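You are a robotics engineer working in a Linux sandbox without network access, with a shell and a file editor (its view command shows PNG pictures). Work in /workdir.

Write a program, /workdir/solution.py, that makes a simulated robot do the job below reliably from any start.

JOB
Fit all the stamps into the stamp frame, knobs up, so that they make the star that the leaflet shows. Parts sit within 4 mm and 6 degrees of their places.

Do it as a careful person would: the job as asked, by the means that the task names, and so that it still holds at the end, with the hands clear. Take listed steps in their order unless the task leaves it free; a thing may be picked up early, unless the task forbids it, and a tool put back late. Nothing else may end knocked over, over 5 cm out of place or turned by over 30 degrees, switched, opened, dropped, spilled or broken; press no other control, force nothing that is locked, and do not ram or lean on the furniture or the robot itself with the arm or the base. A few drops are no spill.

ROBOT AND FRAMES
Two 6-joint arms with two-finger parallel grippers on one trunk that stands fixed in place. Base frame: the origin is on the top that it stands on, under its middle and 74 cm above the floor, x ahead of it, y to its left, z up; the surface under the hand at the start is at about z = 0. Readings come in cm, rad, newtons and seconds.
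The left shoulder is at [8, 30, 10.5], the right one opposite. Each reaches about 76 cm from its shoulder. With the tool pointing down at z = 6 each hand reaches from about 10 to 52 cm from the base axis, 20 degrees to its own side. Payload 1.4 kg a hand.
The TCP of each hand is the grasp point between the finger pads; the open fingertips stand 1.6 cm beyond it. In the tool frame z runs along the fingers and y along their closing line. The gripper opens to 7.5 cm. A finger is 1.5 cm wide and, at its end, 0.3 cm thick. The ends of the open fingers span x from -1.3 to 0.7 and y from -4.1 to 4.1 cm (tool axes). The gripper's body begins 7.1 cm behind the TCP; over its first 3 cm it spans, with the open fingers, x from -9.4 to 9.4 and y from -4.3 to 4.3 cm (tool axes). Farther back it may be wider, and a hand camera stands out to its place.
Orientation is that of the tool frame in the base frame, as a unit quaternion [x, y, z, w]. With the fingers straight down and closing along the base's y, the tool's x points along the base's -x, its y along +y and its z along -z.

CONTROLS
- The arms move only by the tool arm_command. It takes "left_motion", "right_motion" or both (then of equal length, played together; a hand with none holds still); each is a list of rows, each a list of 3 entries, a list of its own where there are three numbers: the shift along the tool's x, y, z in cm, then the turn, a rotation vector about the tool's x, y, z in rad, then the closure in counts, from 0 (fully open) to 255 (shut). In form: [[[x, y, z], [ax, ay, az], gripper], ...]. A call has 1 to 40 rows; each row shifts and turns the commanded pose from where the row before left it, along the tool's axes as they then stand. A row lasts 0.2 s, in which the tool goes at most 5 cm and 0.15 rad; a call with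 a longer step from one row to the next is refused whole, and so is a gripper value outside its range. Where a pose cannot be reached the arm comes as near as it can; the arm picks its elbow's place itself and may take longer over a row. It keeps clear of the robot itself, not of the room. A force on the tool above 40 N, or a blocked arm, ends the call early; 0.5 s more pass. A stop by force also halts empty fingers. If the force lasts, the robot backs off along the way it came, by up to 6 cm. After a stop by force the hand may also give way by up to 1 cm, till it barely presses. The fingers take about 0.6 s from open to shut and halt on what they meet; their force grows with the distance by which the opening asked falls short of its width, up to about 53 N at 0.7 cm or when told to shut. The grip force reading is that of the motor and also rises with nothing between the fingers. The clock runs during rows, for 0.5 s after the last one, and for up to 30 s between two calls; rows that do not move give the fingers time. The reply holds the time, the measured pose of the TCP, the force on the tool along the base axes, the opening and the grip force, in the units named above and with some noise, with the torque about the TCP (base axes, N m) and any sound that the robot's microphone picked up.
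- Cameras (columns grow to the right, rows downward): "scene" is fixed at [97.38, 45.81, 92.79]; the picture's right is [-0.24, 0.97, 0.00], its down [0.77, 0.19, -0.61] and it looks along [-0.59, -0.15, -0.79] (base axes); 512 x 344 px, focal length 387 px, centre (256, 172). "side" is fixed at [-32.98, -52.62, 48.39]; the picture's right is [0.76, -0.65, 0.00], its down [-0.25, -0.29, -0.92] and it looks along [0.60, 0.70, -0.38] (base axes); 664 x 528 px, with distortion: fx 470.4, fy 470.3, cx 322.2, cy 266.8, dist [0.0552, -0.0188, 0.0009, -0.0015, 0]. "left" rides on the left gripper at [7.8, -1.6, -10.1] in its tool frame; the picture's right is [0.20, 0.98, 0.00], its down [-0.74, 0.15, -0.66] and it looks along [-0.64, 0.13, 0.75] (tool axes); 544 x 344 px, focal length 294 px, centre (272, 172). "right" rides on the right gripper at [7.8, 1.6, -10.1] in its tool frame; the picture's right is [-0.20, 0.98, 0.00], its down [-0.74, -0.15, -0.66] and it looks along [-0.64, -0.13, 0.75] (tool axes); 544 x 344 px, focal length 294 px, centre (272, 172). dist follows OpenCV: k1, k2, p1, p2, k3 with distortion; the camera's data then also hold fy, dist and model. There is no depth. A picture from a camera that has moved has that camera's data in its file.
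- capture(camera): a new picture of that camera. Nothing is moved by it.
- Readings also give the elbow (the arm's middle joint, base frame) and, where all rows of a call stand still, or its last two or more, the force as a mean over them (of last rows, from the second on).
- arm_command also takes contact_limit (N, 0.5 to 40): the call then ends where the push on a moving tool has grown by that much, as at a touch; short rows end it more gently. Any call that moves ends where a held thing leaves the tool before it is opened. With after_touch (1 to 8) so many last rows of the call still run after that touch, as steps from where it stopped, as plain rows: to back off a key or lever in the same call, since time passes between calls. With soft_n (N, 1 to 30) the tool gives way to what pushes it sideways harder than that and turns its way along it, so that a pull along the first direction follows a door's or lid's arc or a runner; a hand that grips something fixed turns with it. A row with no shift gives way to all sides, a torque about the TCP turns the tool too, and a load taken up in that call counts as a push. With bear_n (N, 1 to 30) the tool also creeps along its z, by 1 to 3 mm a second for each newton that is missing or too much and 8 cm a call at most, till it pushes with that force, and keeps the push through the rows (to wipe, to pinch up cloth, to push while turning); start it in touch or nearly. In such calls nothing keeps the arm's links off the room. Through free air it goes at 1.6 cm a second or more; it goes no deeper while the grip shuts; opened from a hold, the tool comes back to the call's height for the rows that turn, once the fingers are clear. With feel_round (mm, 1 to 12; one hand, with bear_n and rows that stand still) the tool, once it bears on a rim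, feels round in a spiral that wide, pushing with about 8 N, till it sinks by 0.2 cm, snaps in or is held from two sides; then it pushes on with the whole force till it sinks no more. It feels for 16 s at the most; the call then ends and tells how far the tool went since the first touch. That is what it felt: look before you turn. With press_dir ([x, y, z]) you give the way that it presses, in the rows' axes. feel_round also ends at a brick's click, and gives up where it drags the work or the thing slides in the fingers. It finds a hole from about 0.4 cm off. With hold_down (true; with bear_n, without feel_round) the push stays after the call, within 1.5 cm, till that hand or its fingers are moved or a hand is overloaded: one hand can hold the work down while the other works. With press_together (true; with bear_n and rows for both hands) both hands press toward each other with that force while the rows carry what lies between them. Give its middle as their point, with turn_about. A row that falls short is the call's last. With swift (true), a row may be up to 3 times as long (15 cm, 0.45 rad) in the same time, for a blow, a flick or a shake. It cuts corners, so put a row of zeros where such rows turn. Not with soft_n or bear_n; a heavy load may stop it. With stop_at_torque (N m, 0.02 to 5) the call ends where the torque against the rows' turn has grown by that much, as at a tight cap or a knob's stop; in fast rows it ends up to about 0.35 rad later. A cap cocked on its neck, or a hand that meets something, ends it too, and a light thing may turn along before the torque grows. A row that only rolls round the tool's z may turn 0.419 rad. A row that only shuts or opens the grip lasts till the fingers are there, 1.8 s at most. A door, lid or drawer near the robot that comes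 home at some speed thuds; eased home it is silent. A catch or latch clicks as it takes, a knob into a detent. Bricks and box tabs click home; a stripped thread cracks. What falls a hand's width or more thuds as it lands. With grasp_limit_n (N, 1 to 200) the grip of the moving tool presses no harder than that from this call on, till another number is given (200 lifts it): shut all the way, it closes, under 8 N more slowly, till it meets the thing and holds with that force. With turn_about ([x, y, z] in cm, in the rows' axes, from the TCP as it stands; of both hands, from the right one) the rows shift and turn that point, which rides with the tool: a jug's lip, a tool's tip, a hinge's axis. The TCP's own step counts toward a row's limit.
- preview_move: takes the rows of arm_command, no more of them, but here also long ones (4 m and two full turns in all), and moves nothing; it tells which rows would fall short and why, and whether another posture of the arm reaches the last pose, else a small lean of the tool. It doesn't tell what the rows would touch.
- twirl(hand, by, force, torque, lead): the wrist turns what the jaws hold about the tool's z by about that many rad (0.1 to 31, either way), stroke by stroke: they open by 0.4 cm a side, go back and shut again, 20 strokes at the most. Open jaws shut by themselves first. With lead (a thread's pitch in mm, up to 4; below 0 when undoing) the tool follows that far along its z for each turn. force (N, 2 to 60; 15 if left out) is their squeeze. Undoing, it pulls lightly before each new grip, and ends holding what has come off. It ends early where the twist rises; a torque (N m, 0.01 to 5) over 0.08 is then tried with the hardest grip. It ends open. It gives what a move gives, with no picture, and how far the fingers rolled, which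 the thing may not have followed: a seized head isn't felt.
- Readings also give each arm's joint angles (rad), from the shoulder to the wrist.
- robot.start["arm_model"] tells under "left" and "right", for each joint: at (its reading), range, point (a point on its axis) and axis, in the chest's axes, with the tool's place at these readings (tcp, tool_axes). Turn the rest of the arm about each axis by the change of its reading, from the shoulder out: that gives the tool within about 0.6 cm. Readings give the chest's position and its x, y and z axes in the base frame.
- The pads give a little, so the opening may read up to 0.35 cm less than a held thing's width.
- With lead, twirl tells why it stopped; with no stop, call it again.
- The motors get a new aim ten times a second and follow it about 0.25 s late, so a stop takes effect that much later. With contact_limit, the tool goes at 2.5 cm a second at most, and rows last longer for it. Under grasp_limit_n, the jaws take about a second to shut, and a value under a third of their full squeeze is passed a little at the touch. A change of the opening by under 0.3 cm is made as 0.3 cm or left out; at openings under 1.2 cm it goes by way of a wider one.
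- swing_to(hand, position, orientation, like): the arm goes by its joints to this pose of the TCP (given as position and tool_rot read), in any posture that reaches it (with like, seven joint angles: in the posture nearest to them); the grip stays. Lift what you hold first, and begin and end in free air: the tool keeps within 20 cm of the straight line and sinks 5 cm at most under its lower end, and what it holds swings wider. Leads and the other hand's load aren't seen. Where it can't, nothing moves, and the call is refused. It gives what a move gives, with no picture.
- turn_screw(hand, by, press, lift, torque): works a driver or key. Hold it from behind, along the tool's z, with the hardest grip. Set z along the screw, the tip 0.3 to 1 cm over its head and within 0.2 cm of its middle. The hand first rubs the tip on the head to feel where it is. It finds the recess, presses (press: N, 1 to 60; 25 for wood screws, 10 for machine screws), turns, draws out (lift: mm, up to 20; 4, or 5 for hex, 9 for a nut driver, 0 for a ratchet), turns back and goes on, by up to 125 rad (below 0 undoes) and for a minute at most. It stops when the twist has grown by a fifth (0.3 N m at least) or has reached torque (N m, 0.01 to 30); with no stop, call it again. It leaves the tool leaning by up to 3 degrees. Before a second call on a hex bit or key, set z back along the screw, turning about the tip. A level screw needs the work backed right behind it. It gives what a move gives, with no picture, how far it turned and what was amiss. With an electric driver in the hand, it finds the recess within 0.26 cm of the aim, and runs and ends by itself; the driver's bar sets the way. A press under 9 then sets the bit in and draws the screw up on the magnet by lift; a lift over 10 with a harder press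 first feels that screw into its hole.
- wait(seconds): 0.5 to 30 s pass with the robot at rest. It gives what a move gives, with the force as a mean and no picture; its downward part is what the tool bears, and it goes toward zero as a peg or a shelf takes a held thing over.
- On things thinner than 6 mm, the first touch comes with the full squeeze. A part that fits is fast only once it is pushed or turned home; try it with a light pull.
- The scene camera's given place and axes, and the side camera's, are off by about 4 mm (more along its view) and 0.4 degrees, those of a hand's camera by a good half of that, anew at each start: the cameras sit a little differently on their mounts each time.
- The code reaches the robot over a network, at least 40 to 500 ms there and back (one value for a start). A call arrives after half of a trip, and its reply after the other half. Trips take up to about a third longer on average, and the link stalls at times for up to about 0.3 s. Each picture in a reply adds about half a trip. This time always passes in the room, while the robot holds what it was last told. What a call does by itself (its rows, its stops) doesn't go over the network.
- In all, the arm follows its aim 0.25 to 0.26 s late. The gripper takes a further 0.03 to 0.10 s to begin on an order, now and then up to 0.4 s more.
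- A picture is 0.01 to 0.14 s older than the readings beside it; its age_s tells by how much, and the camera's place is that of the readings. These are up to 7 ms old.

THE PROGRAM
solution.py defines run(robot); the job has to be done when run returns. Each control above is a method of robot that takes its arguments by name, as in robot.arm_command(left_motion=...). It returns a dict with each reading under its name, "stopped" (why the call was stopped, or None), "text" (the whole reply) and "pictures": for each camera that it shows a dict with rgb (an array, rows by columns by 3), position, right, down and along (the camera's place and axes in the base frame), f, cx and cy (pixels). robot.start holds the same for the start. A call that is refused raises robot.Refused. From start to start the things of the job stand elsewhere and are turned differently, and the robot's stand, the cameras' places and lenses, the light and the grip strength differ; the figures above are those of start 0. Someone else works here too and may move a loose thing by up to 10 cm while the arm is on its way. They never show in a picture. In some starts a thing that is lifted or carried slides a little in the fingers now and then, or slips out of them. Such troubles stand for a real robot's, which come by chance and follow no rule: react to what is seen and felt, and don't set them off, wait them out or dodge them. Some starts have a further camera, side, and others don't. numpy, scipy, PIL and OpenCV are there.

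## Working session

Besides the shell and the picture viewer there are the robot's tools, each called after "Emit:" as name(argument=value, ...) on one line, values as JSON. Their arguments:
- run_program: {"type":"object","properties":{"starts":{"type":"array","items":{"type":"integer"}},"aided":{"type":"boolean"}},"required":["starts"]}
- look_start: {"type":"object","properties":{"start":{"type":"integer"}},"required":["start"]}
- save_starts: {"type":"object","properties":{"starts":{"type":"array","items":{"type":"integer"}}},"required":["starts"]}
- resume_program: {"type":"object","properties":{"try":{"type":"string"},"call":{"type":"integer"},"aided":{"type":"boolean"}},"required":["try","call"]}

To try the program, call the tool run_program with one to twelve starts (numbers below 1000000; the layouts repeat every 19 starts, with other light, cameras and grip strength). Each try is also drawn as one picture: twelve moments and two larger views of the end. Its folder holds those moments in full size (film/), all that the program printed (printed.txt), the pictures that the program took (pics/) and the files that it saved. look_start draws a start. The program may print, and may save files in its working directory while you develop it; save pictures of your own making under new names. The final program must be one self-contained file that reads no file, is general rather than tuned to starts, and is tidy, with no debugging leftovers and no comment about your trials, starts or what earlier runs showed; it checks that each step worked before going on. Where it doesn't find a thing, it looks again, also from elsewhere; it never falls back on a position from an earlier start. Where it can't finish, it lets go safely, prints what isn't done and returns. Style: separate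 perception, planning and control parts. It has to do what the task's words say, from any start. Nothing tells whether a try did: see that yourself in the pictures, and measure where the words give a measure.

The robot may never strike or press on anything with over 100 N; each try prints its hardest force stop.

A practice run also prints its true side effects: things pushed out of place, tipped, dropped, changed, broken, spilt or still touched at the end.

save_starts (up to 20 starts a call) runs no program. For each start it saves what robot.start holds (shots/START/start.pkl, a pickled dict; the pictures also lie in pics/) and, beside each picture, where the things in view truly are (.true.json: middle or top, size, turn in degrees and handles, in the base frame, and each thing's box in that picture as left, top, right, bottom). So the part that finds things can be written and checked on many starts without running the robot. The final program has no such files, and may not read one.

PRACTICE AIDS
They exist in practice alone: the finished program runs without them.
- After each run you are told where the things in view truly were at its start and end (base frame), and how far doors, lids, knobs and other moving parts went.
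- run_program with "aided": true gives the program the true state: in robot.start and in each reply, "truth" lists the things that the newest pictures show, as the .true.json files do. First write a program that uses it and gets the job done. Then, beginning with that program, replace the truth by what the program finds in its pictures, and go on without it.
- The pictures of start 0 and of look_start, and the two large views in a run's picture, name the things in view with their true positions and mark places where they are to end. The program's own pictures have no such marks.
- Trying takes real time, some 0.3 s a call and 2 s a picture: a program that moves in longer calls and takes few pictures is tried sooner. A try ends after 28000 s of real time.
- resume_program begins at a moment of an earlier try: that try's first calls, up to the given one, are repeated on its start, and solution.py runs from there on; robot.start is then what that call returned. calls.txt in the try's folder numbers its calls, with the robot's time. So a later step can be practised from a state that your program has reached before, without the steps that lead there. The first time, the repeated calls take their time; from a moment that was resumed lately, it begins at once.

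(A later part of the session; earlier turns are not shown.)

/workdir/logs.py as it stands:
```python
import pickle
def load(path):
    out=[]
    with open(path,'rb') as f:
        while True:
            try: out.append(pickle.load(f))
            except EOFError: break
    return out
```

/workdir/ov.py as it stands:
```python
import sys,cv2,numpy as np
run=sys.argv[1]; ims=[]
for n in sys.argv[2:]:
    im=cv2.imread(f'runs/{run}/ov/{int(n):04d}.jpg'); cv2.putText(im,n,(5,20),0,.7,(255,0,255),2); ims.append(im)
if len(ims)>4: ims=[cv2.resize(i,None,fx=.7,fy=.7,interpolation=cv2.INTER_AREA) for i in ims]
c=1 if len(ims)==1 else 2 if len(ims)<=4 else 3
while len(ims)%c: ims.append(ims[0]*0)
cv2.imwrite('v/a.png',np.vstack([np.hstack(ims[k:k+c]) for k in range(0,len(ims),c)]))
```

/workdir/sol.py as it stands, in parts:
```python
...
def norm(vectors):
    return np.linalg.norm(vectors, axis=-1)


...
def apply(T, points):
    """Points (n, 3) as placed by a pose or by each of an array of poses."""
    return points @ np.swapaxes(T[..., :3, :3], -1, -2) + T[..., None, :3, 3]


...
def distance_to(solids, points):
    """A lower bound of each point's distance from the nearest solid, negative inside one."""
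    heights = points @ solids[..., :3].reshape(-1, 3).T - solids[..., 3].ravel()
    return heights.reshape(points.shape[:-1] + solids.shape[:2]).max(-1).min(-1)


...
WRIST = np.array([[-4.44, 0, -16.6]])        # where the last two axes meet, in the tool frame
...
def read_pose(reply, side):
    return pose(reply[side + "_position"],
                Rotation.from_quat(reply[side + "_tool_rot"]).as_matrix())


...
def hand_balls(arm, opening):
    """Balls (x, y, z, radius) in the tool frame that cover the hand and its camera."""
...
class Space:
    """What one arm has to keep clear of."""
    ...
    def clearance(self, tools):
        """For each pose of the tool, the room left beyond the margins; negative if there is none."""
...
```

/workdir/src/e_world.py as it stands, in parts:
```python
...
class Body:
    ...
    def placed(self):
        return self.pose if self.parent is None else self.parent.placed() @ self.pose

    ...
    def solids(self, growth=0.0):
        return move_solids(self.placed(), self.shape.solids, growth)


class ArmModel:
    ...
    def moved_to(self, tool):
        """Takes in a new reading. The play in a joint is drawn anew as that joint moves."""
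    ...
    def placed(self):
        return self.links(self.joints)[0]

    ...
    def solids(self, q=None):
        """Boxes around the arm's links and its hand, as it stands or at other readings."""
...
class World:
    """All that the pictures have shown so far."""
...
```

View /workdir/v/a.png

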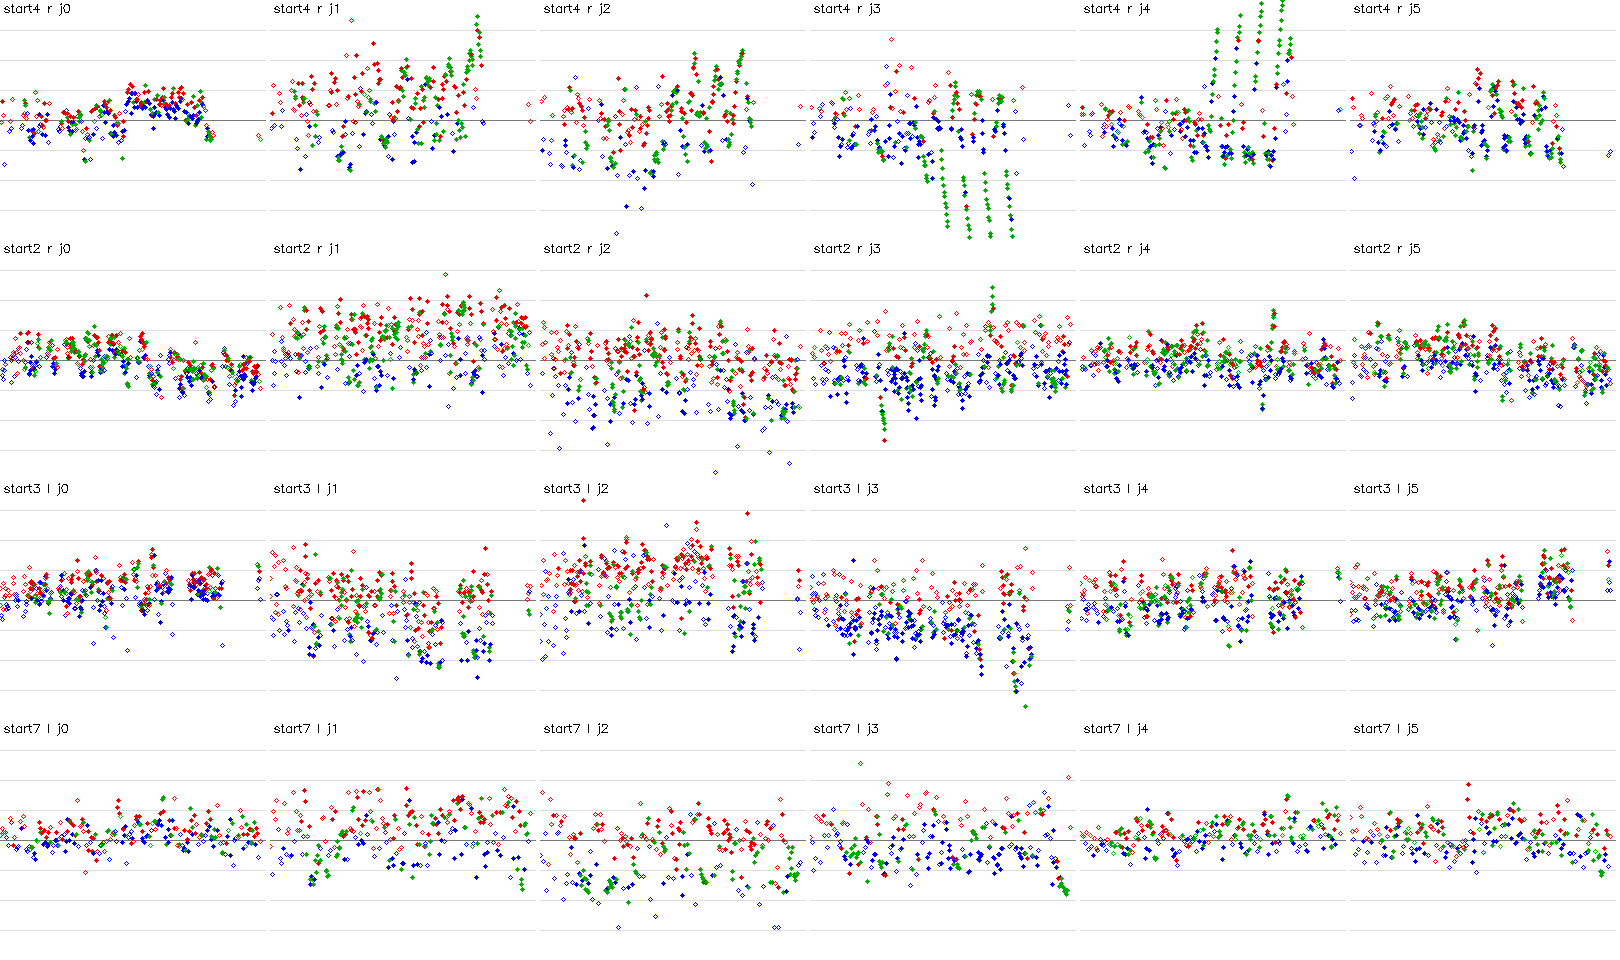

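```bash
cd /workdir && export OMP_NUM_THREADS=1 && python - <<'E'
from logs import load
L=load('runs/010_start4/log.pkl')
for i in (230,232,233,234,235,236,237,239,242,247,252,262,264,300,385,387,395,400,403):
    r=L[i][2]; print(i,L[i][0][:3],r.get('right_grip_width'),r.get('right_wrist_force'),[(t['centre'],t['yaw'],t['tilt']) for t in r.get('truth',[]) if 'large tri' in t['name'] and t['centre'][0]<25 and t['centre'][1]<0])
E
python ov.py 010_start4 237; python - <<'E'
import cv2,numpy as np
from logs import load
L=load('/workdir/runs/010_start4/log.pkl')
ims=[cv2.resize(cv2.imread(f'/workdir/runs/010_start4/ov/{n:04d}.jpg')[120:480,260:560],None,fx=2,fy=2,interpolation=cv2.INTER_CUBIC) for n in (237,262,385)]
cv2.imwrite('/workdir/v/a.png',np.hstack(ims))
E
```

```text
230 cap None None [([4.1, -45.3, 2.0], 89.0, 0)]
232 arm 3.54 [-1.3, -0.3, -1.5] [([4.1, -45.3, 2.0], 89.0, 0)]
233 arm 3.54 [3.0, -1.6, -1.1] [([4.1, -45.3, 2.0], 89.0, 0)]
234 arm 3.54 [2.0, 1.9, -1.1] [([4.1, -45.3, 2.0], 89.0, 0)]
235 arm 1.26 [1.8, 1.4, -1.0] [([4.3, -45.2, 2.0], 88.0, 0)]
236 arm 1.26 [0.1, 0.1, -1.9] [([4.4, -45.8, 9.4], 95.0, 36)]
237 cap None None [([4.4, -45.8, 9.4], 95.0, 36)]
239 cap None None [([19.5, -17.2, 9.1], -99.0, 7)]
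242 cap None None [([19.6, -17.2, 5.4], -98.0, 6)]
247 cap None None [([19.6, -17.4, 4.0], -98.0, 6)]
252 cap None None [([19.4, -17.4, 4.0], -98.0, 5)]
262 cap None None [([19.4, -17.4, 4.0], -98.0, 5)]
264 cap None None [([19.4, -17.1, 8.7], -99.0, 6)]
300 arm 1.26 [2.3, 1.0, 5.7] [([19.4, -17.5, 4.0], -98.0, 5)]
385 cap None None [([19.4, -17.5, 4.0], -97.0, 5)]
387 cap None None [([19.3, -17.5, 8.8], -98.0, 5)]
395 cap None None [([16.9, -54.8, 2.3], 161.0, 3)]
400 cap None None [([16.9, -54.8, 2.2], 161.0, 3)]
403 cap None None [([16.9, -54.9, 2.0], 161.0, 0)]
```

View /workdir/v/a.png

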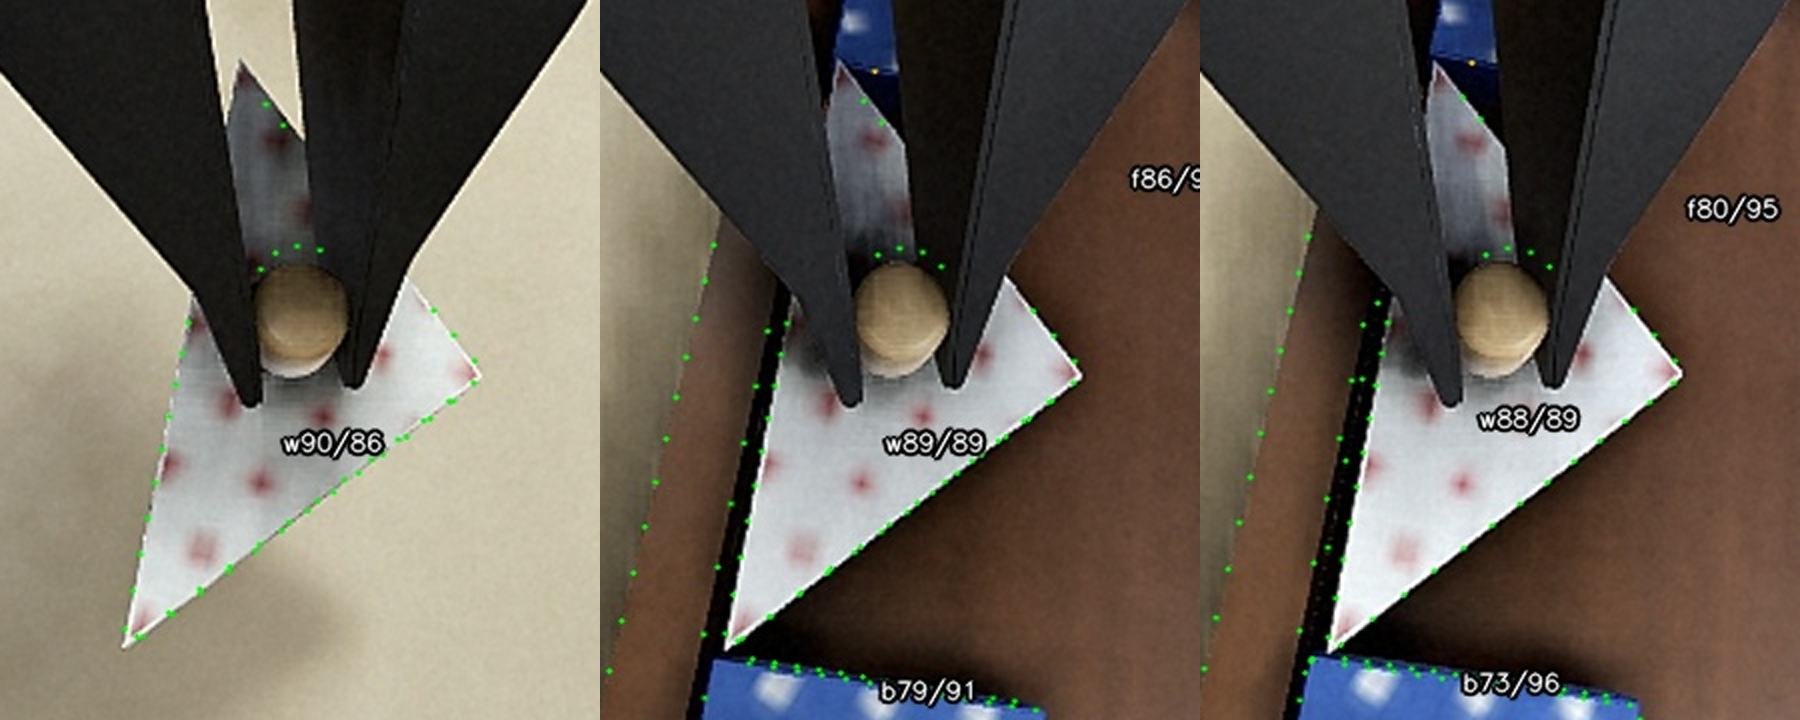

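```bash
cd /workdir && export OMP_NUM_THREADS=1 && cat > t24.py <<'E'
from viz import *; from logs import load
for run,idx in (('010_start0',(72,75,76,88,515,516,521,525)),('010_start7',(359,))):
    L=load(f'runs/{run}/log.pkl'); w=World(L[0][2])
    for i in idx:
        for s,a in w.arms.items(): a.moved_to(read_pose(L[i][2],s))
        l,r=w.arms['left'],w.arms['right']; sp=Space(w,l,3.5,[]); sp.tall=r.solids()
        print(run,i,sp.clearance(l.placed()[None]).round(1), 'wrist dist',norm(apply(l.placed(),WRIST)-apply(r.placed(),WRIST)).round(1))
# closest approaches that the robot allowed
import glob
for run in sorted(glob.glob('runs/0[01][09]_*')):
    L=load(f'{run}/log.pkl'); w=World(L[0][2]); best=[]
    for i,(n,kw,r,_,_) in enumerate(L):
        if n!='arm_command' or 'meet' in r['text']: continue
        for s,a in w.arms.items(): a.moved_to(read_pose(r,s))
        a=w.arms['left' if 'left_motion' in kw else 'right']; o=[b for b in w.arms.values() if b is not a][0]
        tool=a.placed(); hb=hand_balls(a,3.5); best.append(((distance_to(o.solids(),apply(tool,hb[:,:3]))-hb[:,3]).min()-1.5,i))
    print(run,[(round(a,1),b) for a,b in sorted(best)[:4]])
E
python t24.py
```

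```text
010_start0 72 [1.] wrist dist [15.2]
010_start0 75 [-1.2] wrist dist [13.1]
010_start0 76 [-1.2] wrist dist [13.1]
010_start0 88 [0.4] wrist dist [21.9]
010_start0 515 [-5.] wrist dist [12.]
010_start0 516 [-5.] wrist dist [12.]
010_start0 521 [-5.2] wrist dist [13.3]
010_start0 525 [-5.1] wrist dist [12.]
010_start7 359 [-3.6] wrist dist [13.2]
runs/009_start1 [(np.float64(2.2), 14), (np.float64(4.5), 343), (np.float64(4.8), 143), (np.float64(4.9), 141)]
runs/009_start3 [(np.float64(2.1), 35), (np.float64(2.4), 18), (np.float64(4.2), 16), (np.float64(4.3), 301)]
runs/010_start0 [(np.float64(-3.1), 522), (np.float64(-3.1), 523), (np.float64(-3.0), 513), (np.float64(-2.8), 506)]
runs/010_start2 [(np.float64(-0.0), 61), (np.float64(2.8), 44), (np.float64(6.0), 341), (np.float64(6.8), 347)]
runs/010_start4 [(np.float64(2.9), 487), (np.float64(3.2), 449), (np.float64(3.4), 451), (np.float64(3.5), 481)]
runs/010_start7 [(np.float64(3.0), 303), (np.float64(3.2), 305), (np.float64(3.2), 306), (np.float64(3.2), 307)]
```

```bash
cd /workdir && wc -l src/*.py && cat src/a_geometry.py src/b_things.py
```

```text
   140 src/a_geometry.py
   138 src/b_things.py
    86 src/c_robot.py
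   254 src/d_pictures.py
   506 src/e_world.py
   207 src/f_paths.py
   279 src/g_moves.py
   419 src/h_control.py
    67 src/z_dev.py
    30 src/z_steps.py
  2126 total
"""Fits the 17 stamps into the stamp frame so that they make the star of the leaflet.

Perception fits models of the frame, the stamps and the leaflet to the hand cameras' pictures
and calibrates the arms from the same fits. Planning chooses arms, grips and free paths.
Control carries each stamp to its place under the camera's watch and checks the result.
Lengths are in cm, angles in rad, poses are 4 x 4 matrices in the base frame.
"""
import collections
import functools
import itertools
from dataclasses import dataclass

import cv2
import numpy as np
from scipy.spatial.transform import Rotation

# ======================================================================================
# Geometry
# ======================================================================================

X, Y, Z = AXES = np.eye(3)
QUARTER = np.pi / 2


def norm(vectors):
    return np.linalg.norm(vectors, axis=-1)


def unit(vectors):
    return vectors / np.maximum(norm(vectors), 1e-9)[..., None]


def stack(*columns):
    return np.stack(np.broadcast_arrays(*columns), -1).astype(float)


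def skew(v):
    return np.array([[0, -v[2], v[1]], [v[2], 0, -v[0]], [-v[1], v[0], 0]])


def about(axis, angle):
    """Rotation matrices about one axis, for an angle or an array of angles."""
    angle, k = np.asarray(angle, float)[..., None, None], skew(axis)
    return AXES + np.sin(angle) * k + (1 - np.cos(angle)) * (k @ k)


def pose(position=(0, 0, 0), rotation=AXES):
    position = np.asarray(position, float)
    T = np.zeros(np.broadcast_shapes(position.shape[:-1], rotation.shape[:-2]) + (4, 4))
    T[..., :3, :3], T[..., :3, 3], T[..., 3, 3] = rotation, position, 1
    return T


def level_pose(x, y, yaw, z=0.0):
    return pose(stack(x, y, z), about(Z, yaw))


def inverse(T):
    back = np.swapaxes(T[..., :3, :3], -1, -2)
    return pose(-(back @ T[..., :3, 3:])[..., 0], back)


def apply(T, points):
    """Points (n, 3) as placed by a pose or by each of an array of poses."""
    return points @ np.swapaxes(T[..., :3, :3], -1, -2) + T[..., None, :3, 3]


def from_twist(twist):
    return pose(twist[..., :3], Rotation.from_rotvec(twist[..., 3:]).as_matrix())


def to_twist(T):
    return np.concatenate([T[..., :3, 3], Rotation.from_matrix(T[..., :3, :3]).as_rotvec()], -1)


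def adjoint(T):
    R = T[:3, :3]
    return np.block([[R, skew(T[:3, 3]) @ R], [0 * R, R]])


def yaw_of(T):
    return np.arctan2(T[1, 0] - T[0, 1], T[0, 0] + T[1, 1])


def slope_of(T):
    return np.arccos(np.clip(T[2, 2], -1, 1))


def square(side):
    return np.array([[-1, -1], [1, -1], [1, 1], [-1, 1]]) * side / 2


def triangle(height):
    """A right-angled triangle about its centroid, the right angle toward +y."""
    return np.array([[-1, -1 / 3], [1, -1 / 3], [0, 2 / 3]]) * height


def circle(radius, count=10):
    angle = np.arange(count) * 2 * np.pi / count
    return radius * stack(np.cos(angle), np.sin(angle))


def at_height(outline, z):
    return stack(outline[:, 0], outline[:, 1], z)


def prism(outline, bottom, top):
    """A convex solid as 12 planes (outward normal, offset), from a counter-clockwise outline."""
    sides = np.roll(outline, -1, 0) - outline
    normals = unit(stack(sides[:, 1], -sides[:, 0], 0))
    planes = np.vstack([np.c_[normals, (normals[:, :2] * outline).sum(1)],
                        [0, 0, 1, top], [0, 0, -1, -bottom]])
    return np.resize(planes, (12, 4))


def box(x, y, z):
    return prism(np.array([[x[0], y[0]], [x[1], y[0]], [x[1], y[1]], [x[0], y[1]]], float), *z)


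def move_solids(T, solids, growth=0.0):
    normals = solids[..., :3] @ T[:3, :3].T
    return np.concatenate([normals, (solids[..., 3] + normals @ T[:3, 3] + growth)[..., None]], -1)


def distance_to(solids, points):
    """A lower bound of each point's distance from the nearest solid, negative inside one."""
    heights = points @ solids[..., :3].reshape(-1, 3).T - solids[..., 3].ravel()
    return heights.reshape(points.shape[:-1] + solids.shape[:2]).max(-1).min(-1)


def in_sight(eye, points, solids):
    """Which of the points can be seen from the eye past the solids."""
    room = solids[..., 3] - solids[..., :3] @ eye
    rate = np.tensordot(points - eye, solids[..., :3], (1, 2))
    crossing = room / np.where(np.abs(rate) < 1e-9, 1e-9, rate)
    enters = np.where(rate < -1e-9, crossing, 0).max(-1)
    leaves = np.where(rate < -1e-9, 1, crossing).min(-1)
    return ~(enters < np.minimum(leaves, 1)).any(-1)


# ======================================================================================
# The things of the job
# ======================================================================================

PITCH = 5.08                      # the star is drawn on a grid of 4 x 4 such cells
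PAD, PLATE, NECK, KNOB_TOP = 0.33, 1.6, 2.2, 4.0     # how high the parts of a stamp reach
KNOB_RADIUS = 0.74
FRAME_OUTER, FRAME_MOUTH, FRAME_INNER = 23.24, 20.72, 20.43
FRAME_FOOT, FRAME_FLOOR, FRAME_RIM = 0.36, 1.6, 2.52
LEAFLET_WIDTH, LEAFLET_HEIGHT, LEAFLET_LEAN = 42.0, 29.7, np.radians(30)
PLAN_MIDDLE, PLAN_SIDE = np.array([14.95, 6.5]), 9.2    # the leaflet's view from above
ORDER = ("blue", "white", "red", "teal", "yellow")      # the leaflet's steps


@dataclass(eq=False)
class Shape:
    """What a thing looks like and what room it takes, in its own frame."""
    name: str
    edges: np.ndarray             # samples (n, 3, 3): point, tangent, way faced times its trust
    patches: dict                 # colour -> points on the thing that show it
    solids: np.ndarray
    around: np.ndarray = None     # points beside the thing
    bulk: np.ndarray = None       # what the fingers keep their margin from
    outline: np.ndarray = None    # a stamp's plate
    turns: int = 1                # it looks the same in so many turns about z

    @property
    def radius(self):
        return norm(self.edges[:, 0, :2]).max()

    @property
    def like_turns(self):
        return level_pose(0, 0, 2 * np.pi * np.arange(self.turns) / self.turns)

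    @property
    def is_stamp(self):
        return self.outline is not None


def edge_samples(corners, step, facing=None, closed=True, trust=1.0):
    """Samples along a polygon's sides; without facing, each faces outward."""
    samples = []
    for a, b in zip(corners, np.roll(corners, -1, 0) if closed else corners[1:]):
        count, along = max(1, round(norm(b - a) / step)), unit(b - a)
        faces = trust * (np.cross(along, Z) if facing is None else facing)
        samples += [(a + (b - a) * (k + 0.5) / count, along, faces) for k in range(count)]
    return np.array(samples)


def stamp_shape(colour, outline, turns):
    """The edge between the plate's top and a side in view is blurred by a chamfer and a label."""
    size = norm(outline).max()
    uprights = [(np.r_[corner - 0.06 * unit(corner), z], Z, unit(np.r_[corner, 0]))
                for corner in outline for z in (0.7, 1.0, 1.3)]
    edges = np.vstack([edge_samples(at_height(outline[::-1], PLATE), size / 10),
                       edge_samples(at_height(outline, PLATE + 0.03), size / 10, trust=0.15),
                       edge_samples(at_height(outline, PAD), size / 10, trust=0.5), uprights,
                       edge_samples(at_height(circle(0.66, 12)[::-1], KNOB_TOP), 1),
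                       edge_samples(at_height(circle(0.42), PLATE), 1)])
    face = np.vstack([edge_samples(at_height(outline * scale, PLATE), size / 4)[:, 0]
                      for scale in (0.82, 0.62)])
    rim = edge_samples(at_height(outline, (PAD + PLATE) / 2), size / 3)
    knob = prism(circle(KNOB_RADIUS + 0.04), NECK, KNOB_TOP)
    solids, bulk = (np.array([prism(outline, PAD, top), knob]) for top in (PLATE, PLATE - 0.3))
    return Shape(colour, edges, {colour: face}, solids, rim[:, 0] + 1.1 * rim[:, 2], bulk, outline, turns)


def frame_shape():
    outer, inner = FRAME_OUTER / 2, FRAME_INNER / 2
    edges = np.vstack([edge_samples(at_height(square(FRAME_OUTER), FRAME_RIM), 0.7, Z),
                       edge_samples(at_height(square(FRAME_OUTER), FRAME_FOOT), 1.0),
                       edge_samples(at_height(square(FRAME_MOUTH), FRAME_RIM), 1.0, Z),
                       edge_samples(at_height(square(FRAME_INNER)[::-1], FRAME_FLOOR), 1.5)])
    wall = box((inner + 0.15, outer), (-outer, outer), (FRAME_FOOT, FRAME_RIM))
    solids = [move_solids(level_pose(0, 0, k * QUARTER), wall) for k in range(4)]
    solids.append(prism(square(FRAME_OUTER), FRAME_FOOT, FRAME_FLOOR))
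    rim = edge_samples(at_height(square(outer + inner), FRAME_RIM), 1.5)[:, 0]
    around = edge_samples(at_height(square(FRAME_OUTER + 4), 1.4), 2.0)[:, 0]
    return Shape("frame", edges, {"wood": rim}, np.array(solids), around, np.array(solids), turns=4)


def on_leaflet(points):
    """From cm right of the leaflet's middle and up from its foot into the leaflet's frame."""
    right, up = np.asarray(points, float).T
    return stack(up * np.sin(LEAFLET_LEAN), -right, up * np.cos(LEAFLET_LEAN) + 0.3)


def leaflet_shape():
    half, scale = LEAFLET_WIDTH / 2, PLAN_SIDE / FRAME_OUTER
    front = np.array([-np.cos(LEAFLET_LEAN), 0, np.sin(LEAFLET_LEAN)])
    sketch = np.array([[0.0, 4.63], [7.5, 3.27], [9.36, 9.75], [1.84, 10.95]])
    sketches = [sketch + shift for shift in ((0, 0), (-9.7, -1.4), (-19.9, -1.4))]
    border = [[-half, 14], [-half, 0], [half, 0], [half, 14]]
    drawings = [square(PLAN_SIDE) + PLAN_MIDDLE] + sketches
    edges = np.vstack([edge_samples(on_leaflet(border), 1.5, front, closed=False)] +
                      [edge_samples(on_leaflet(lines), 1.0, front) for lines in drawings])
    middles = [PLAN_MIDDLE, sketches[0].mean(0) + [0, 0.3], sketches[1].mean(0) + [0, 1.2]]
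    patches = {"yellow": on_leaflet(np.vstack([square(1.6) + middle for middle in middles])),
               "blue": on_leaflet(np.vstack([square(1.2) + corner + PLAN_MIDDLE
                                             for corner in square(3 * PITCH * scale)]))}
    top = on_leaflet([[0, LEAFLET_HEIGHT]])[0]
    solid = box((0, top[0] + 2), (-half, half), (0, top[2]))
    solid[-1] = np.r_[front, 0]
    return Shape("leaflet", edges, patches, solid[None])


STAMPS = {"blue": stamp_shape("blue", square(4.99), 4),
          "white": stamp_shape("white", triangle(4.97), 1),
          "red": stamp_shape("red", triangle(3.48), 1),
          "teal": stamp_shape("teal", triangle(3.48), 1),
          "yellow": stamp_shape("yellow", square(10.07), 4)}
FRAME, LEAFLET = frame_shape(), leaflet_shape()


@dataclass(eq=False)
class Place:
    """A stamp's place, as poses in the frame."""
    colour: str
    nominal: np.ndarray
    target: np.ndarray            # a little toward the rim, which leaves room for later stamps


def star_places(red_on_right=True):
    """The 17 places in the leaflet's order. Right is as seen from the middle toward a wall."""
    def place(colour, side, x, y, yaw, outward):
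        return Place(colour, *(level_pose(0, 0, side * QUARTER) @
                               level_pose(x * PITCH + dx, y * PITCH + dy, yaw, FRAME_FLOOR)
                               for dx, dy in ((0, 0), outward)))

    places = [place("yellow", 0, 0, 0, 0, (0, 0))]
    for side in range(4):
        places.append(place("blue", side, 1.5, 1.5, 0, (0.1, 0.1)))
        places.append(place("white", side, 0, 5 / 3, np.pi, (0, 0.11)))
        for colour, s in (("red", 1), ("teal", -1)) if red_on_right else (("red", -1), ("teal", 1)):
            places.append(place(colour, side, s * 2 / 3, 4 / 3, np.pi + s * np.pi / 4, (s * 0.07, 0.17)))
    return sorted(places, key=lambda p: ORDER.index(p.colour))
```

```bash
cd /workdir && cat src/c_robot.py src/f_paths.py
```

```text
# ======================================================================================
# The robot's build
# ======================================================================================

SHOULDER, UPPER_ARM, FOREARM, WRIST_LINK, ELBOW_BEND = (2.0, 10.5), 26.4, 25.22, 7.4, 0.24
WRIST = np.array([[-4.44, 0, -16.6]])        # where the last two axes meet, in the tool frame
DOWN = np.diag([-1.0, 1, -1])                # fingers down, camera on the side of the robot
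FULL_OPENING = 7.5
# A finger's cross-sections from its tip up: z, x of its back, x of its front, thickness.
FINGER = np.array([[1.57, -0.02, 0.69, 0.15], [1.26, -0.69, 0.7, 0.2], [-0.03, -1.79, 0.72, 0.42],
                   [-1.49, -2.76, 0.75, 0.67], [-4.73, -4.9, 0.82, 1.95], [-6.6, -8.5, 0.9, 2.6],
                   [-9.0, -8.5, 0.9, 2.6]])


def chain(base, q):
    """The tool's pose and a point and the direction of each joint's axis, for joint angles q."""
    heading = about(Z, -q[..., 0])
    out, sideways = heading[..., 0], heading[..., 1]
    pitch = np.cumsum(q[..., 1:4], -1)
    points = [base + 0 * out, base + SHOULDER[0] * out + SHOULDER[1] * Z]
    for length, angle in ((UPPER_ARM, pitch[..., :1]), (FOREARM, pitch[..., 1:2] - ELBOW_BEND),
                          (WRIST_LINK, pitch[..., 2:])):
        points.append(points[-1] + length * (np.sin(angle) * out + np.cos(angle) * Z))
    wrist = heading @ about(Y, pitch[..., 2] - np.pi)
    tool = wrist @ about(X, q[..., 4] - QUARTER) @ about(Z, q[..., 5]) @ DOWN
    axes = [0 * out - Z, sideways, sideways, sideways, wrist[..., 0], -tool[..., 2]]
    return (pose(points[-1] - tool @ WRIST[0], tool),
            np.stack(points + points[-1:], -2), np.stack(axes, -2))


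def joints_of(base, tool):
    """The joint angles that put the tool at this pose; beyond reach the arm is stretched."""
    wrist = apply(tool, WRIST)[..., 0, :] - base
    azimuth = np.arctan2(wrist[..., 1], wrist[..., 0])
    M = about(Z, -azimuth) @ tool[..., :3, :3] @ DOWN
    pitch = np.pi + np.arctan2(M[..., 0, 2], M[..., 2, 2])
    out = norm(wrist[..., :2]) - WRIST_LINK * np.sin(pitch) - SHOULDER[0]
    up = wrist[..., 2] - WRIST_LINK * np.cos(pitch) - SHOULDER[1]
    bend = np.arccos(np.clip((out ** 2 + up ** 2 - UPPER_ARM ** 2 - FOREARM ** 2)
                             / (2 * UPPER_ARM * FOREARM), -1, 1))
    shoulder = np.arctan2(out, up) - np.arctan2(FOREARM * np.sin(bend),
                                                UPPER_ARM + FOREARM * np.cos(bend))
    return stack(-azimuth, shoulder, bend + ELBOW_BEND, pitch - shoulder - bend - ELBOW_BEND,
                 QUARTER - np.arcsin(np.clip(M[..., 1, 2], -1, 1)),
                 np.arctan2(M[..., 1, 0], M[..., 1, 1]))


def tool_pose(position, heading, tilt=0.0):
    """Fingers down and closing level, then tilted so that they point along the heading."""
    return pose(position, about(Z, heading) @ about(Y, -tilt) @ DOWN)


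def read_pose(reply, side):
    return pose(reply[side + "_position"],
                Rotation.from_quat(reply[side + "_tool_rot"]).as_matrix())


def finger_corners(opening, sign):
    """Corners (section, corner, 3) of one finger: inner back, inner front, outer front and back."""
    z, back, front, thickness = FINGER.T
    inner, outer = sign * opening / 2, sign * (opening / 2 + thickness)
    return np.stack([stack(back, inner, z), stack(front, inner, z),
                     stack(front, outer, z), stack(back, outer, z)], 1)


def fingers_shape(opening):
    """The fingers' outline as the hand's camera sees it."""
    edges = []
    for sign in (1, -1):
        corners = finger_corners(opening, sign)
        line = np.vstack([corners[3::-1, 0], corners[:5, 2]])
        edges.append(edge_samples(line, 0.25, X, closed=False))
    return Shape("fingers", np.vstack(edges), {}, np.zeros((0, 12, 4)))


def hand_hulls(opening):
    """Convex point sets, in the tool frame, that cover what the hand hides from its camera."""
    rail = (-9, 0.8), (-5, 5), (-7.4, -9)
    carriage = (-9, 0.8), (opening / 2 - 3.9, opening / 2 + 3), (-6.65, -9)
    hulls = [np.array(list(itertools.product(*extent))) for extent in (rail, carriage)]
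    for sign in (1, -1):
        corners = finger_corners(opening, sign)
        hulls += [corners[k:k + 2].reshape(-1, 3) for k in range(len(corners) - 1)]
    return hulls


# ======================================================================================
# Planning: free paths
# ======================================================================================

TRAVEL_HEIGHT = 11.2              # of the TCP: a held stamp passes over all knobs
LOW_MARGIN, TALL_MARGIN = 0.35, 1.5
JOINT_MARGIN, LEAST_BEND = 0.04, 0.15
STANCE_SCALE = np.array([35, 1, 1, 12, 20, 20])      # cm of hand travel for each unit of a stance
RAILING = box((71, 90), (-200, 200), (-10, 60))
WORKPLACE = 57.0                  # it reaches so far to either side of the leaflet's middle
# What stands on the next workplace to the right, with y counted from the leaflet's middle.
NEIGHBOURS = np.array([box((18, 42), (-200, -59), (0, 12)), box((24, 35), (-200, -62), (0, 22)),
                       box((50, 75), (-200, -56), (0, 27))])


def hand_balls(arm, opening):
    """Balls (x, y, z, radius) in the tool frame that cover the hand and its camera."""
    balls = list(itertools.product((-7.5, -4.4, -1.2), (-3.3, 0, 3.3), [-9.0], [2.0]))
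    balls += [(WRIST[0, 0], 0, -12.5, 3.4), (*arm.mount[:3, 3], 1.9)]
    balls += [(*arm.mount[:3, 3] * [share, share, 1.15], 1.5) for share in (0.35, 0.7)]
    for z in (1.1, 0.3, -0.6, -1.6, -2.8, -4.2, -5.8):
        back, front, thickness = (np.interp(-z, -FINGER[:, 0], size) for size in FINGER.T[1:])
        radius = max(0.45, 0.6 * thickness)
        balls += [(*arm.fingers.pose[:3, 3] + [x, sign * (opening + thickness) / 2, z], radius)
                  for x in np.linspace(back + radius, front - radius, 3) for sign in (1, -1)]
    return np.array(balls)


def stance_of(arm, tool):
    """The wrist's azimuth and radius, the TCP's height, and the tool's roll, pitch and lean."""
    wrist = apply(tool, WRIST)[0] - arm.base
    azimuth = np.arctan2(wrist[1], wrist[0])
    turns = Rotation.from_matrix(about(Z, -azimuth) @ tool[:3, :3] @ DOWN).as_euler("ZYX")
    return np.r_[azimuth, norm(wrist[:2]), tool[2, 3], turns]


def tool_at(arm, stance):
    azimuth, radius, height, roll, pitch, lean = np.moveaxis(stance, -1, 0)
    rotation = about(Z, azimuth + roll) @ about(Y, pitch) @ about(X, lean) @ DOWN
    position = arm.base + stack(radius * np.cos(azimuth), radius * np.sin(azimuth), 0)
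    position = position - rotation @ WRIST[0]
    position[..., 2] = height
    return pose(position, rotation)


def detours(start, goal, count=120):
    """Lists of stances from start to goal: the direct one, then ever longer ones with two corners."""
    random = np.random.default_rng(0)
    shares = np.sort(random.choice([0, 0.5, 1], (count, 2, 3)), 1)[..., [0, 1, 1, 2, 2, 2]]
    corners = start + shares * (goal - start)
    corners[..., 0] += random.choice([0, 0, 0, -0.4, 0.4], (count, 1))
    corners[..., 1] = np.minimum(corners[..., 1], random.uniform(15, 50, (count, 1)))
    ways = [np.array([start, *pair, goal]) for pair in corners]
    return [[start, goal]] + sorted(ways, key=lambda way: norm(np.diff(way, axis=0) * STANCE_SCALE).sum())


def raised(tool, height):
    """The tool lifted by a height: straight up, or backing off as well if it lies very flat."""
    backing = np.maximum(0, norm(tool[..., :2, 2]) - 0.6)[..., None] * tool[..., :3, 2] * [1, 1, 0]
    return pose(np.asarray(height)[..., None] * (Z - 1.6 * backing)) @ tool


def hovering(tool):
    return raised(tool, np.maximum(0, TRAVEL_HEIGHT - tool[..., 2, 3]))


def viewing(tool, farther=0.0):
    """A hovering pose, more upright and drawn back, that shows the spot where the tool would be."""
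    out = tool[:3, 2] * [1, 1, 0]
    if out @ tool[:3, 0] > 0:
        return hovering(tool)
    upright = about(unit(np.cross(Z, out)), 0.4 * np.arcsin(min(1, norm(out))))
    position = tool[:3, 3] - 15 * out + farther * unit(tool[:3, 0] * [1, 1, 0])
    return pose(np.r_[position[:2], TRAVEL_HEIGHT], upright @ tool[:3, :3])


def straight(start, goal, count=8):
    return start @ from_twist(np.linspace(0, 1, count)[:, None] * to_twist(inverse(start) @ goal))


def joint_room(arm, q):
    """How far the joints are from their limits and the elbow from being stretched."""
    room = np.minimum(q - arm.limits[0], arm.limits[1] - q).min(-1)
    return np.minimum(room, q[..., 2] - ELBOW_BEND - LEAST_BEND)


class Space:
    """What one arm has to keep clear of."""

    def __init__(self, world, arm, opening, others, ignoring=()):
        self.arm, self.hand = arm, hand_balls(arm, opening)
        self.low = [body for body in (world.frame, *world.stamps)
                    if body and not body.missed and body.parent is not arm and body not in ignoring]
        self.load = np.vstack([np.zeros((0, 3))] + [apply(stamp.pose, stamp.shape.edges[::4, 0])
                                                    for stamp in world.stamps if stamp.parent is arm])
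        if world.leaflet:
            middle = world.leaflet.placed()[1, 3]
            leaflet = world.leaflet.solids()
        else:
            middle = 34.0
            leaflet = np.vstack([move_solids(pose([48, y, 0]), LEAFLET.solids) for y in (-40, 0, 40)])
        self.own_base = prism(circle(4.2) + arm.base[:2], 0, 14)[None]
        fixtures = [solid for solid in world.fixtures if distance_to(solid[None], arm.base + Z) > 0]
        self.tall = np.vstack([leaflet, move_solids(pose(middle * Y), NEIGHBOURS), [RAILING],
                               fixtures, *others])

    def clearance(self, tools):
        """For each pose of the tool, the room left beyond the margins; negative if there is none."""
        q = self.arm.readings_for(tools)
        _, points, axes = self.arm.links(q)
        hand, radii = apply(tools, self.hand[:, :3]), self.hand[:, 3]
        links = np.linspace(points[:, 1:4], points[:, 2:5], 5, axis=1).reshape(len(q), -1, 3)
        motor = points[:, 4:5] + 7 * axes[:, 4:5]
        tall = np.hstack([distance_to(self.tall, hand) - radii,
                          distance_to(self.tall, apply(tools, self.load)),
                          distance_to(self.tall, links) - 4.2, distance_to(self.tall, motor) - 3.4])
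        upper_arm = np.linspace(points[:, 1], points[:, 2], 7, axis=1)
        own = np.minimum(distance_to(self.own_base, hand),
                         norm(hand[:, :, None] - upper_arm[:, None]).min(-1) - 4.2)
        gaps = np.minimum(hand[..., 2], own - 0.6)
        for body in self.low:
            near = norm(hand - body.placed()[:3, 3]) < body.shape.radius + 7
            if near.any():
                bulk = move_solids(body.placed(), body.shape.bulk)
                gaps[near] = np.minimum(gaps[near], distance_to(bulk, hand[near]))
        return np.minimum.reduce([tall.min(1) - TALL_MARGIN, (gaps - radii).min(1) - LOW_MARGIN,
                                  50 * (joint_room(self.arm, q) - JOINT_MARGIN)])

    def lets_down(self, tool, spare=0.0):
        """Whether the tool can come down from travel height to this pose."""
        return self.clearance(straight(hovering(tool), tool, 6)).min() > spare

    def route(self, goal):
        """Legs of poses from where the tool is to a goal at travel height; None if there is none.

        A hand that begins too close to something may leave, if it gets no closer on the way."""
        start = hovering(self.arm.placed())
        for stances in detours(stance_of(self.arm, start), stance_of(self.arm, goal)):
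            legs = [tool_at(self.arm, np.linspace(a, b, 2 + int(norm((b - a) * STANCE_SCALE) / 1.5)))
                    for a, b in zip(stances, stances[1:])]
            room = self.clearance(np.concatenate([start[None], *legs]))
            free = np.maximum.accumulate(room > 0)
            if free[-1] and room[free].min() > 0 and room.min() > min(room[0], 0) - 0.3:
                return [straight(self.arm.placed(), start), *legs]
        return None


def parking_poses(world, arm):
    """Poses, best first, in which an arm is folded up out of the other's way."""
    outward = np.sign(arm.base[1])
    stances = [(outward * np.radians(azimuth), 18, 12.5, 0, -0.1, 0) for azimuth in (65, 40, 15, -10, -35)]
    tools = tool_at(arm, np.array(stances))
    return tools[Space(world, arm, 0, []).clearance(tools) > 0]


# ======================================================================================
# Planning: where to look
# ======================================================================================

class Search:
    """Chooses views that show most of the table that hasn't been searched yet."""
    RINGS = (18, 13, 0.0), (28, 14, 0.05), (37, 15, 0.1), (42, 14, 0.35)     # radius, height, tilt

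    def __init__(self, world):
        self.world, self.random = world, np.random.default_rng(world.pictures)
        self.spots = stack(np.arange(2, 70, 3.5)[:, None], np.arange(-90, 91, 3.5), 1.5).reshape(-1, 3)
        self.unseen = np.ones(len(self.spots))

    def shown(self, camera, solids):
        """Which spots a hand's camera at this pose shows well, past the fingers and these solids."""
        x, y, z = apply(inverse(camera), self.spots).T
        shown = (z > 5) & (np.abs(x) < 0.8 * z) & (np.abs(y) < 0.48 * z) & (norm(stack(x, y, z)) < 42)
        shown &= (np.abs(x) > 0.3 * z) | (y < 0.02 * z)
        shown[shown] = in_sight(camera[:3, 3], self.spots[shown], solids)
        return shown

    def screens(self, arm):
        world = self.world
        return np.vstack([world.fixtures, *([world.leaflet.solids()] if world.leaflet else []),
                          *(other.solids() for other in world.arms.values() if other is not arm)])

    def note(self, arm):
        self.unseen[self.shown(arm.camera.placed(), self.screens(arm))] *= 0.2

    def hopes(self):
        hopes = np.ones(len(self.spots))
        if self.world.leaflet:
            hopes *= np.abs(self.spots[:, 1] - self.world.leaflet.placed()[1, 3]) < WORKPLACE
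        for point, spread in self.world.doubts():
            hopes += 1500 / spread ** 2 * np.exp(-(norm(self.spots - point) / spread) ** 2 / 2)
        return hopes * self.unseen

    def views(self, active):
        """Arms and poses of their tools, the most rewarding first."""
        hopes, views = self.hopes(), []
        for arm in self.world.arms.values():
            stances = np.array([(azimuth, radius, height, 0, -tilt, 0) for radius, height, tilt in self.RINGS
                                for azimuth in np.arange(-1.6, 1.7, 0.2)])
            stances[:, [0, 1, 3]] += self.random.uniform(-1, 1, (len(stances), 3)) * [0.1, 2, 0.4]
            effort = 5 + 8 * (arm is not active) + norm(
                (stances - stance_of(arm, arm.placed())) * [3, 0.08, 0, 1.5, 1.5, 0])
            tools, screens = tool_at(arm, stances), self.screens(arm)
            views += [(hopes[self.shown(tool @ arm.mount, screens)].sum() / cost, arm, tool)
                      for tool, cost in zip(tools, effort)]
        return [view[1:] for view in sorted(views, key=lambda view: -view[0])]
```

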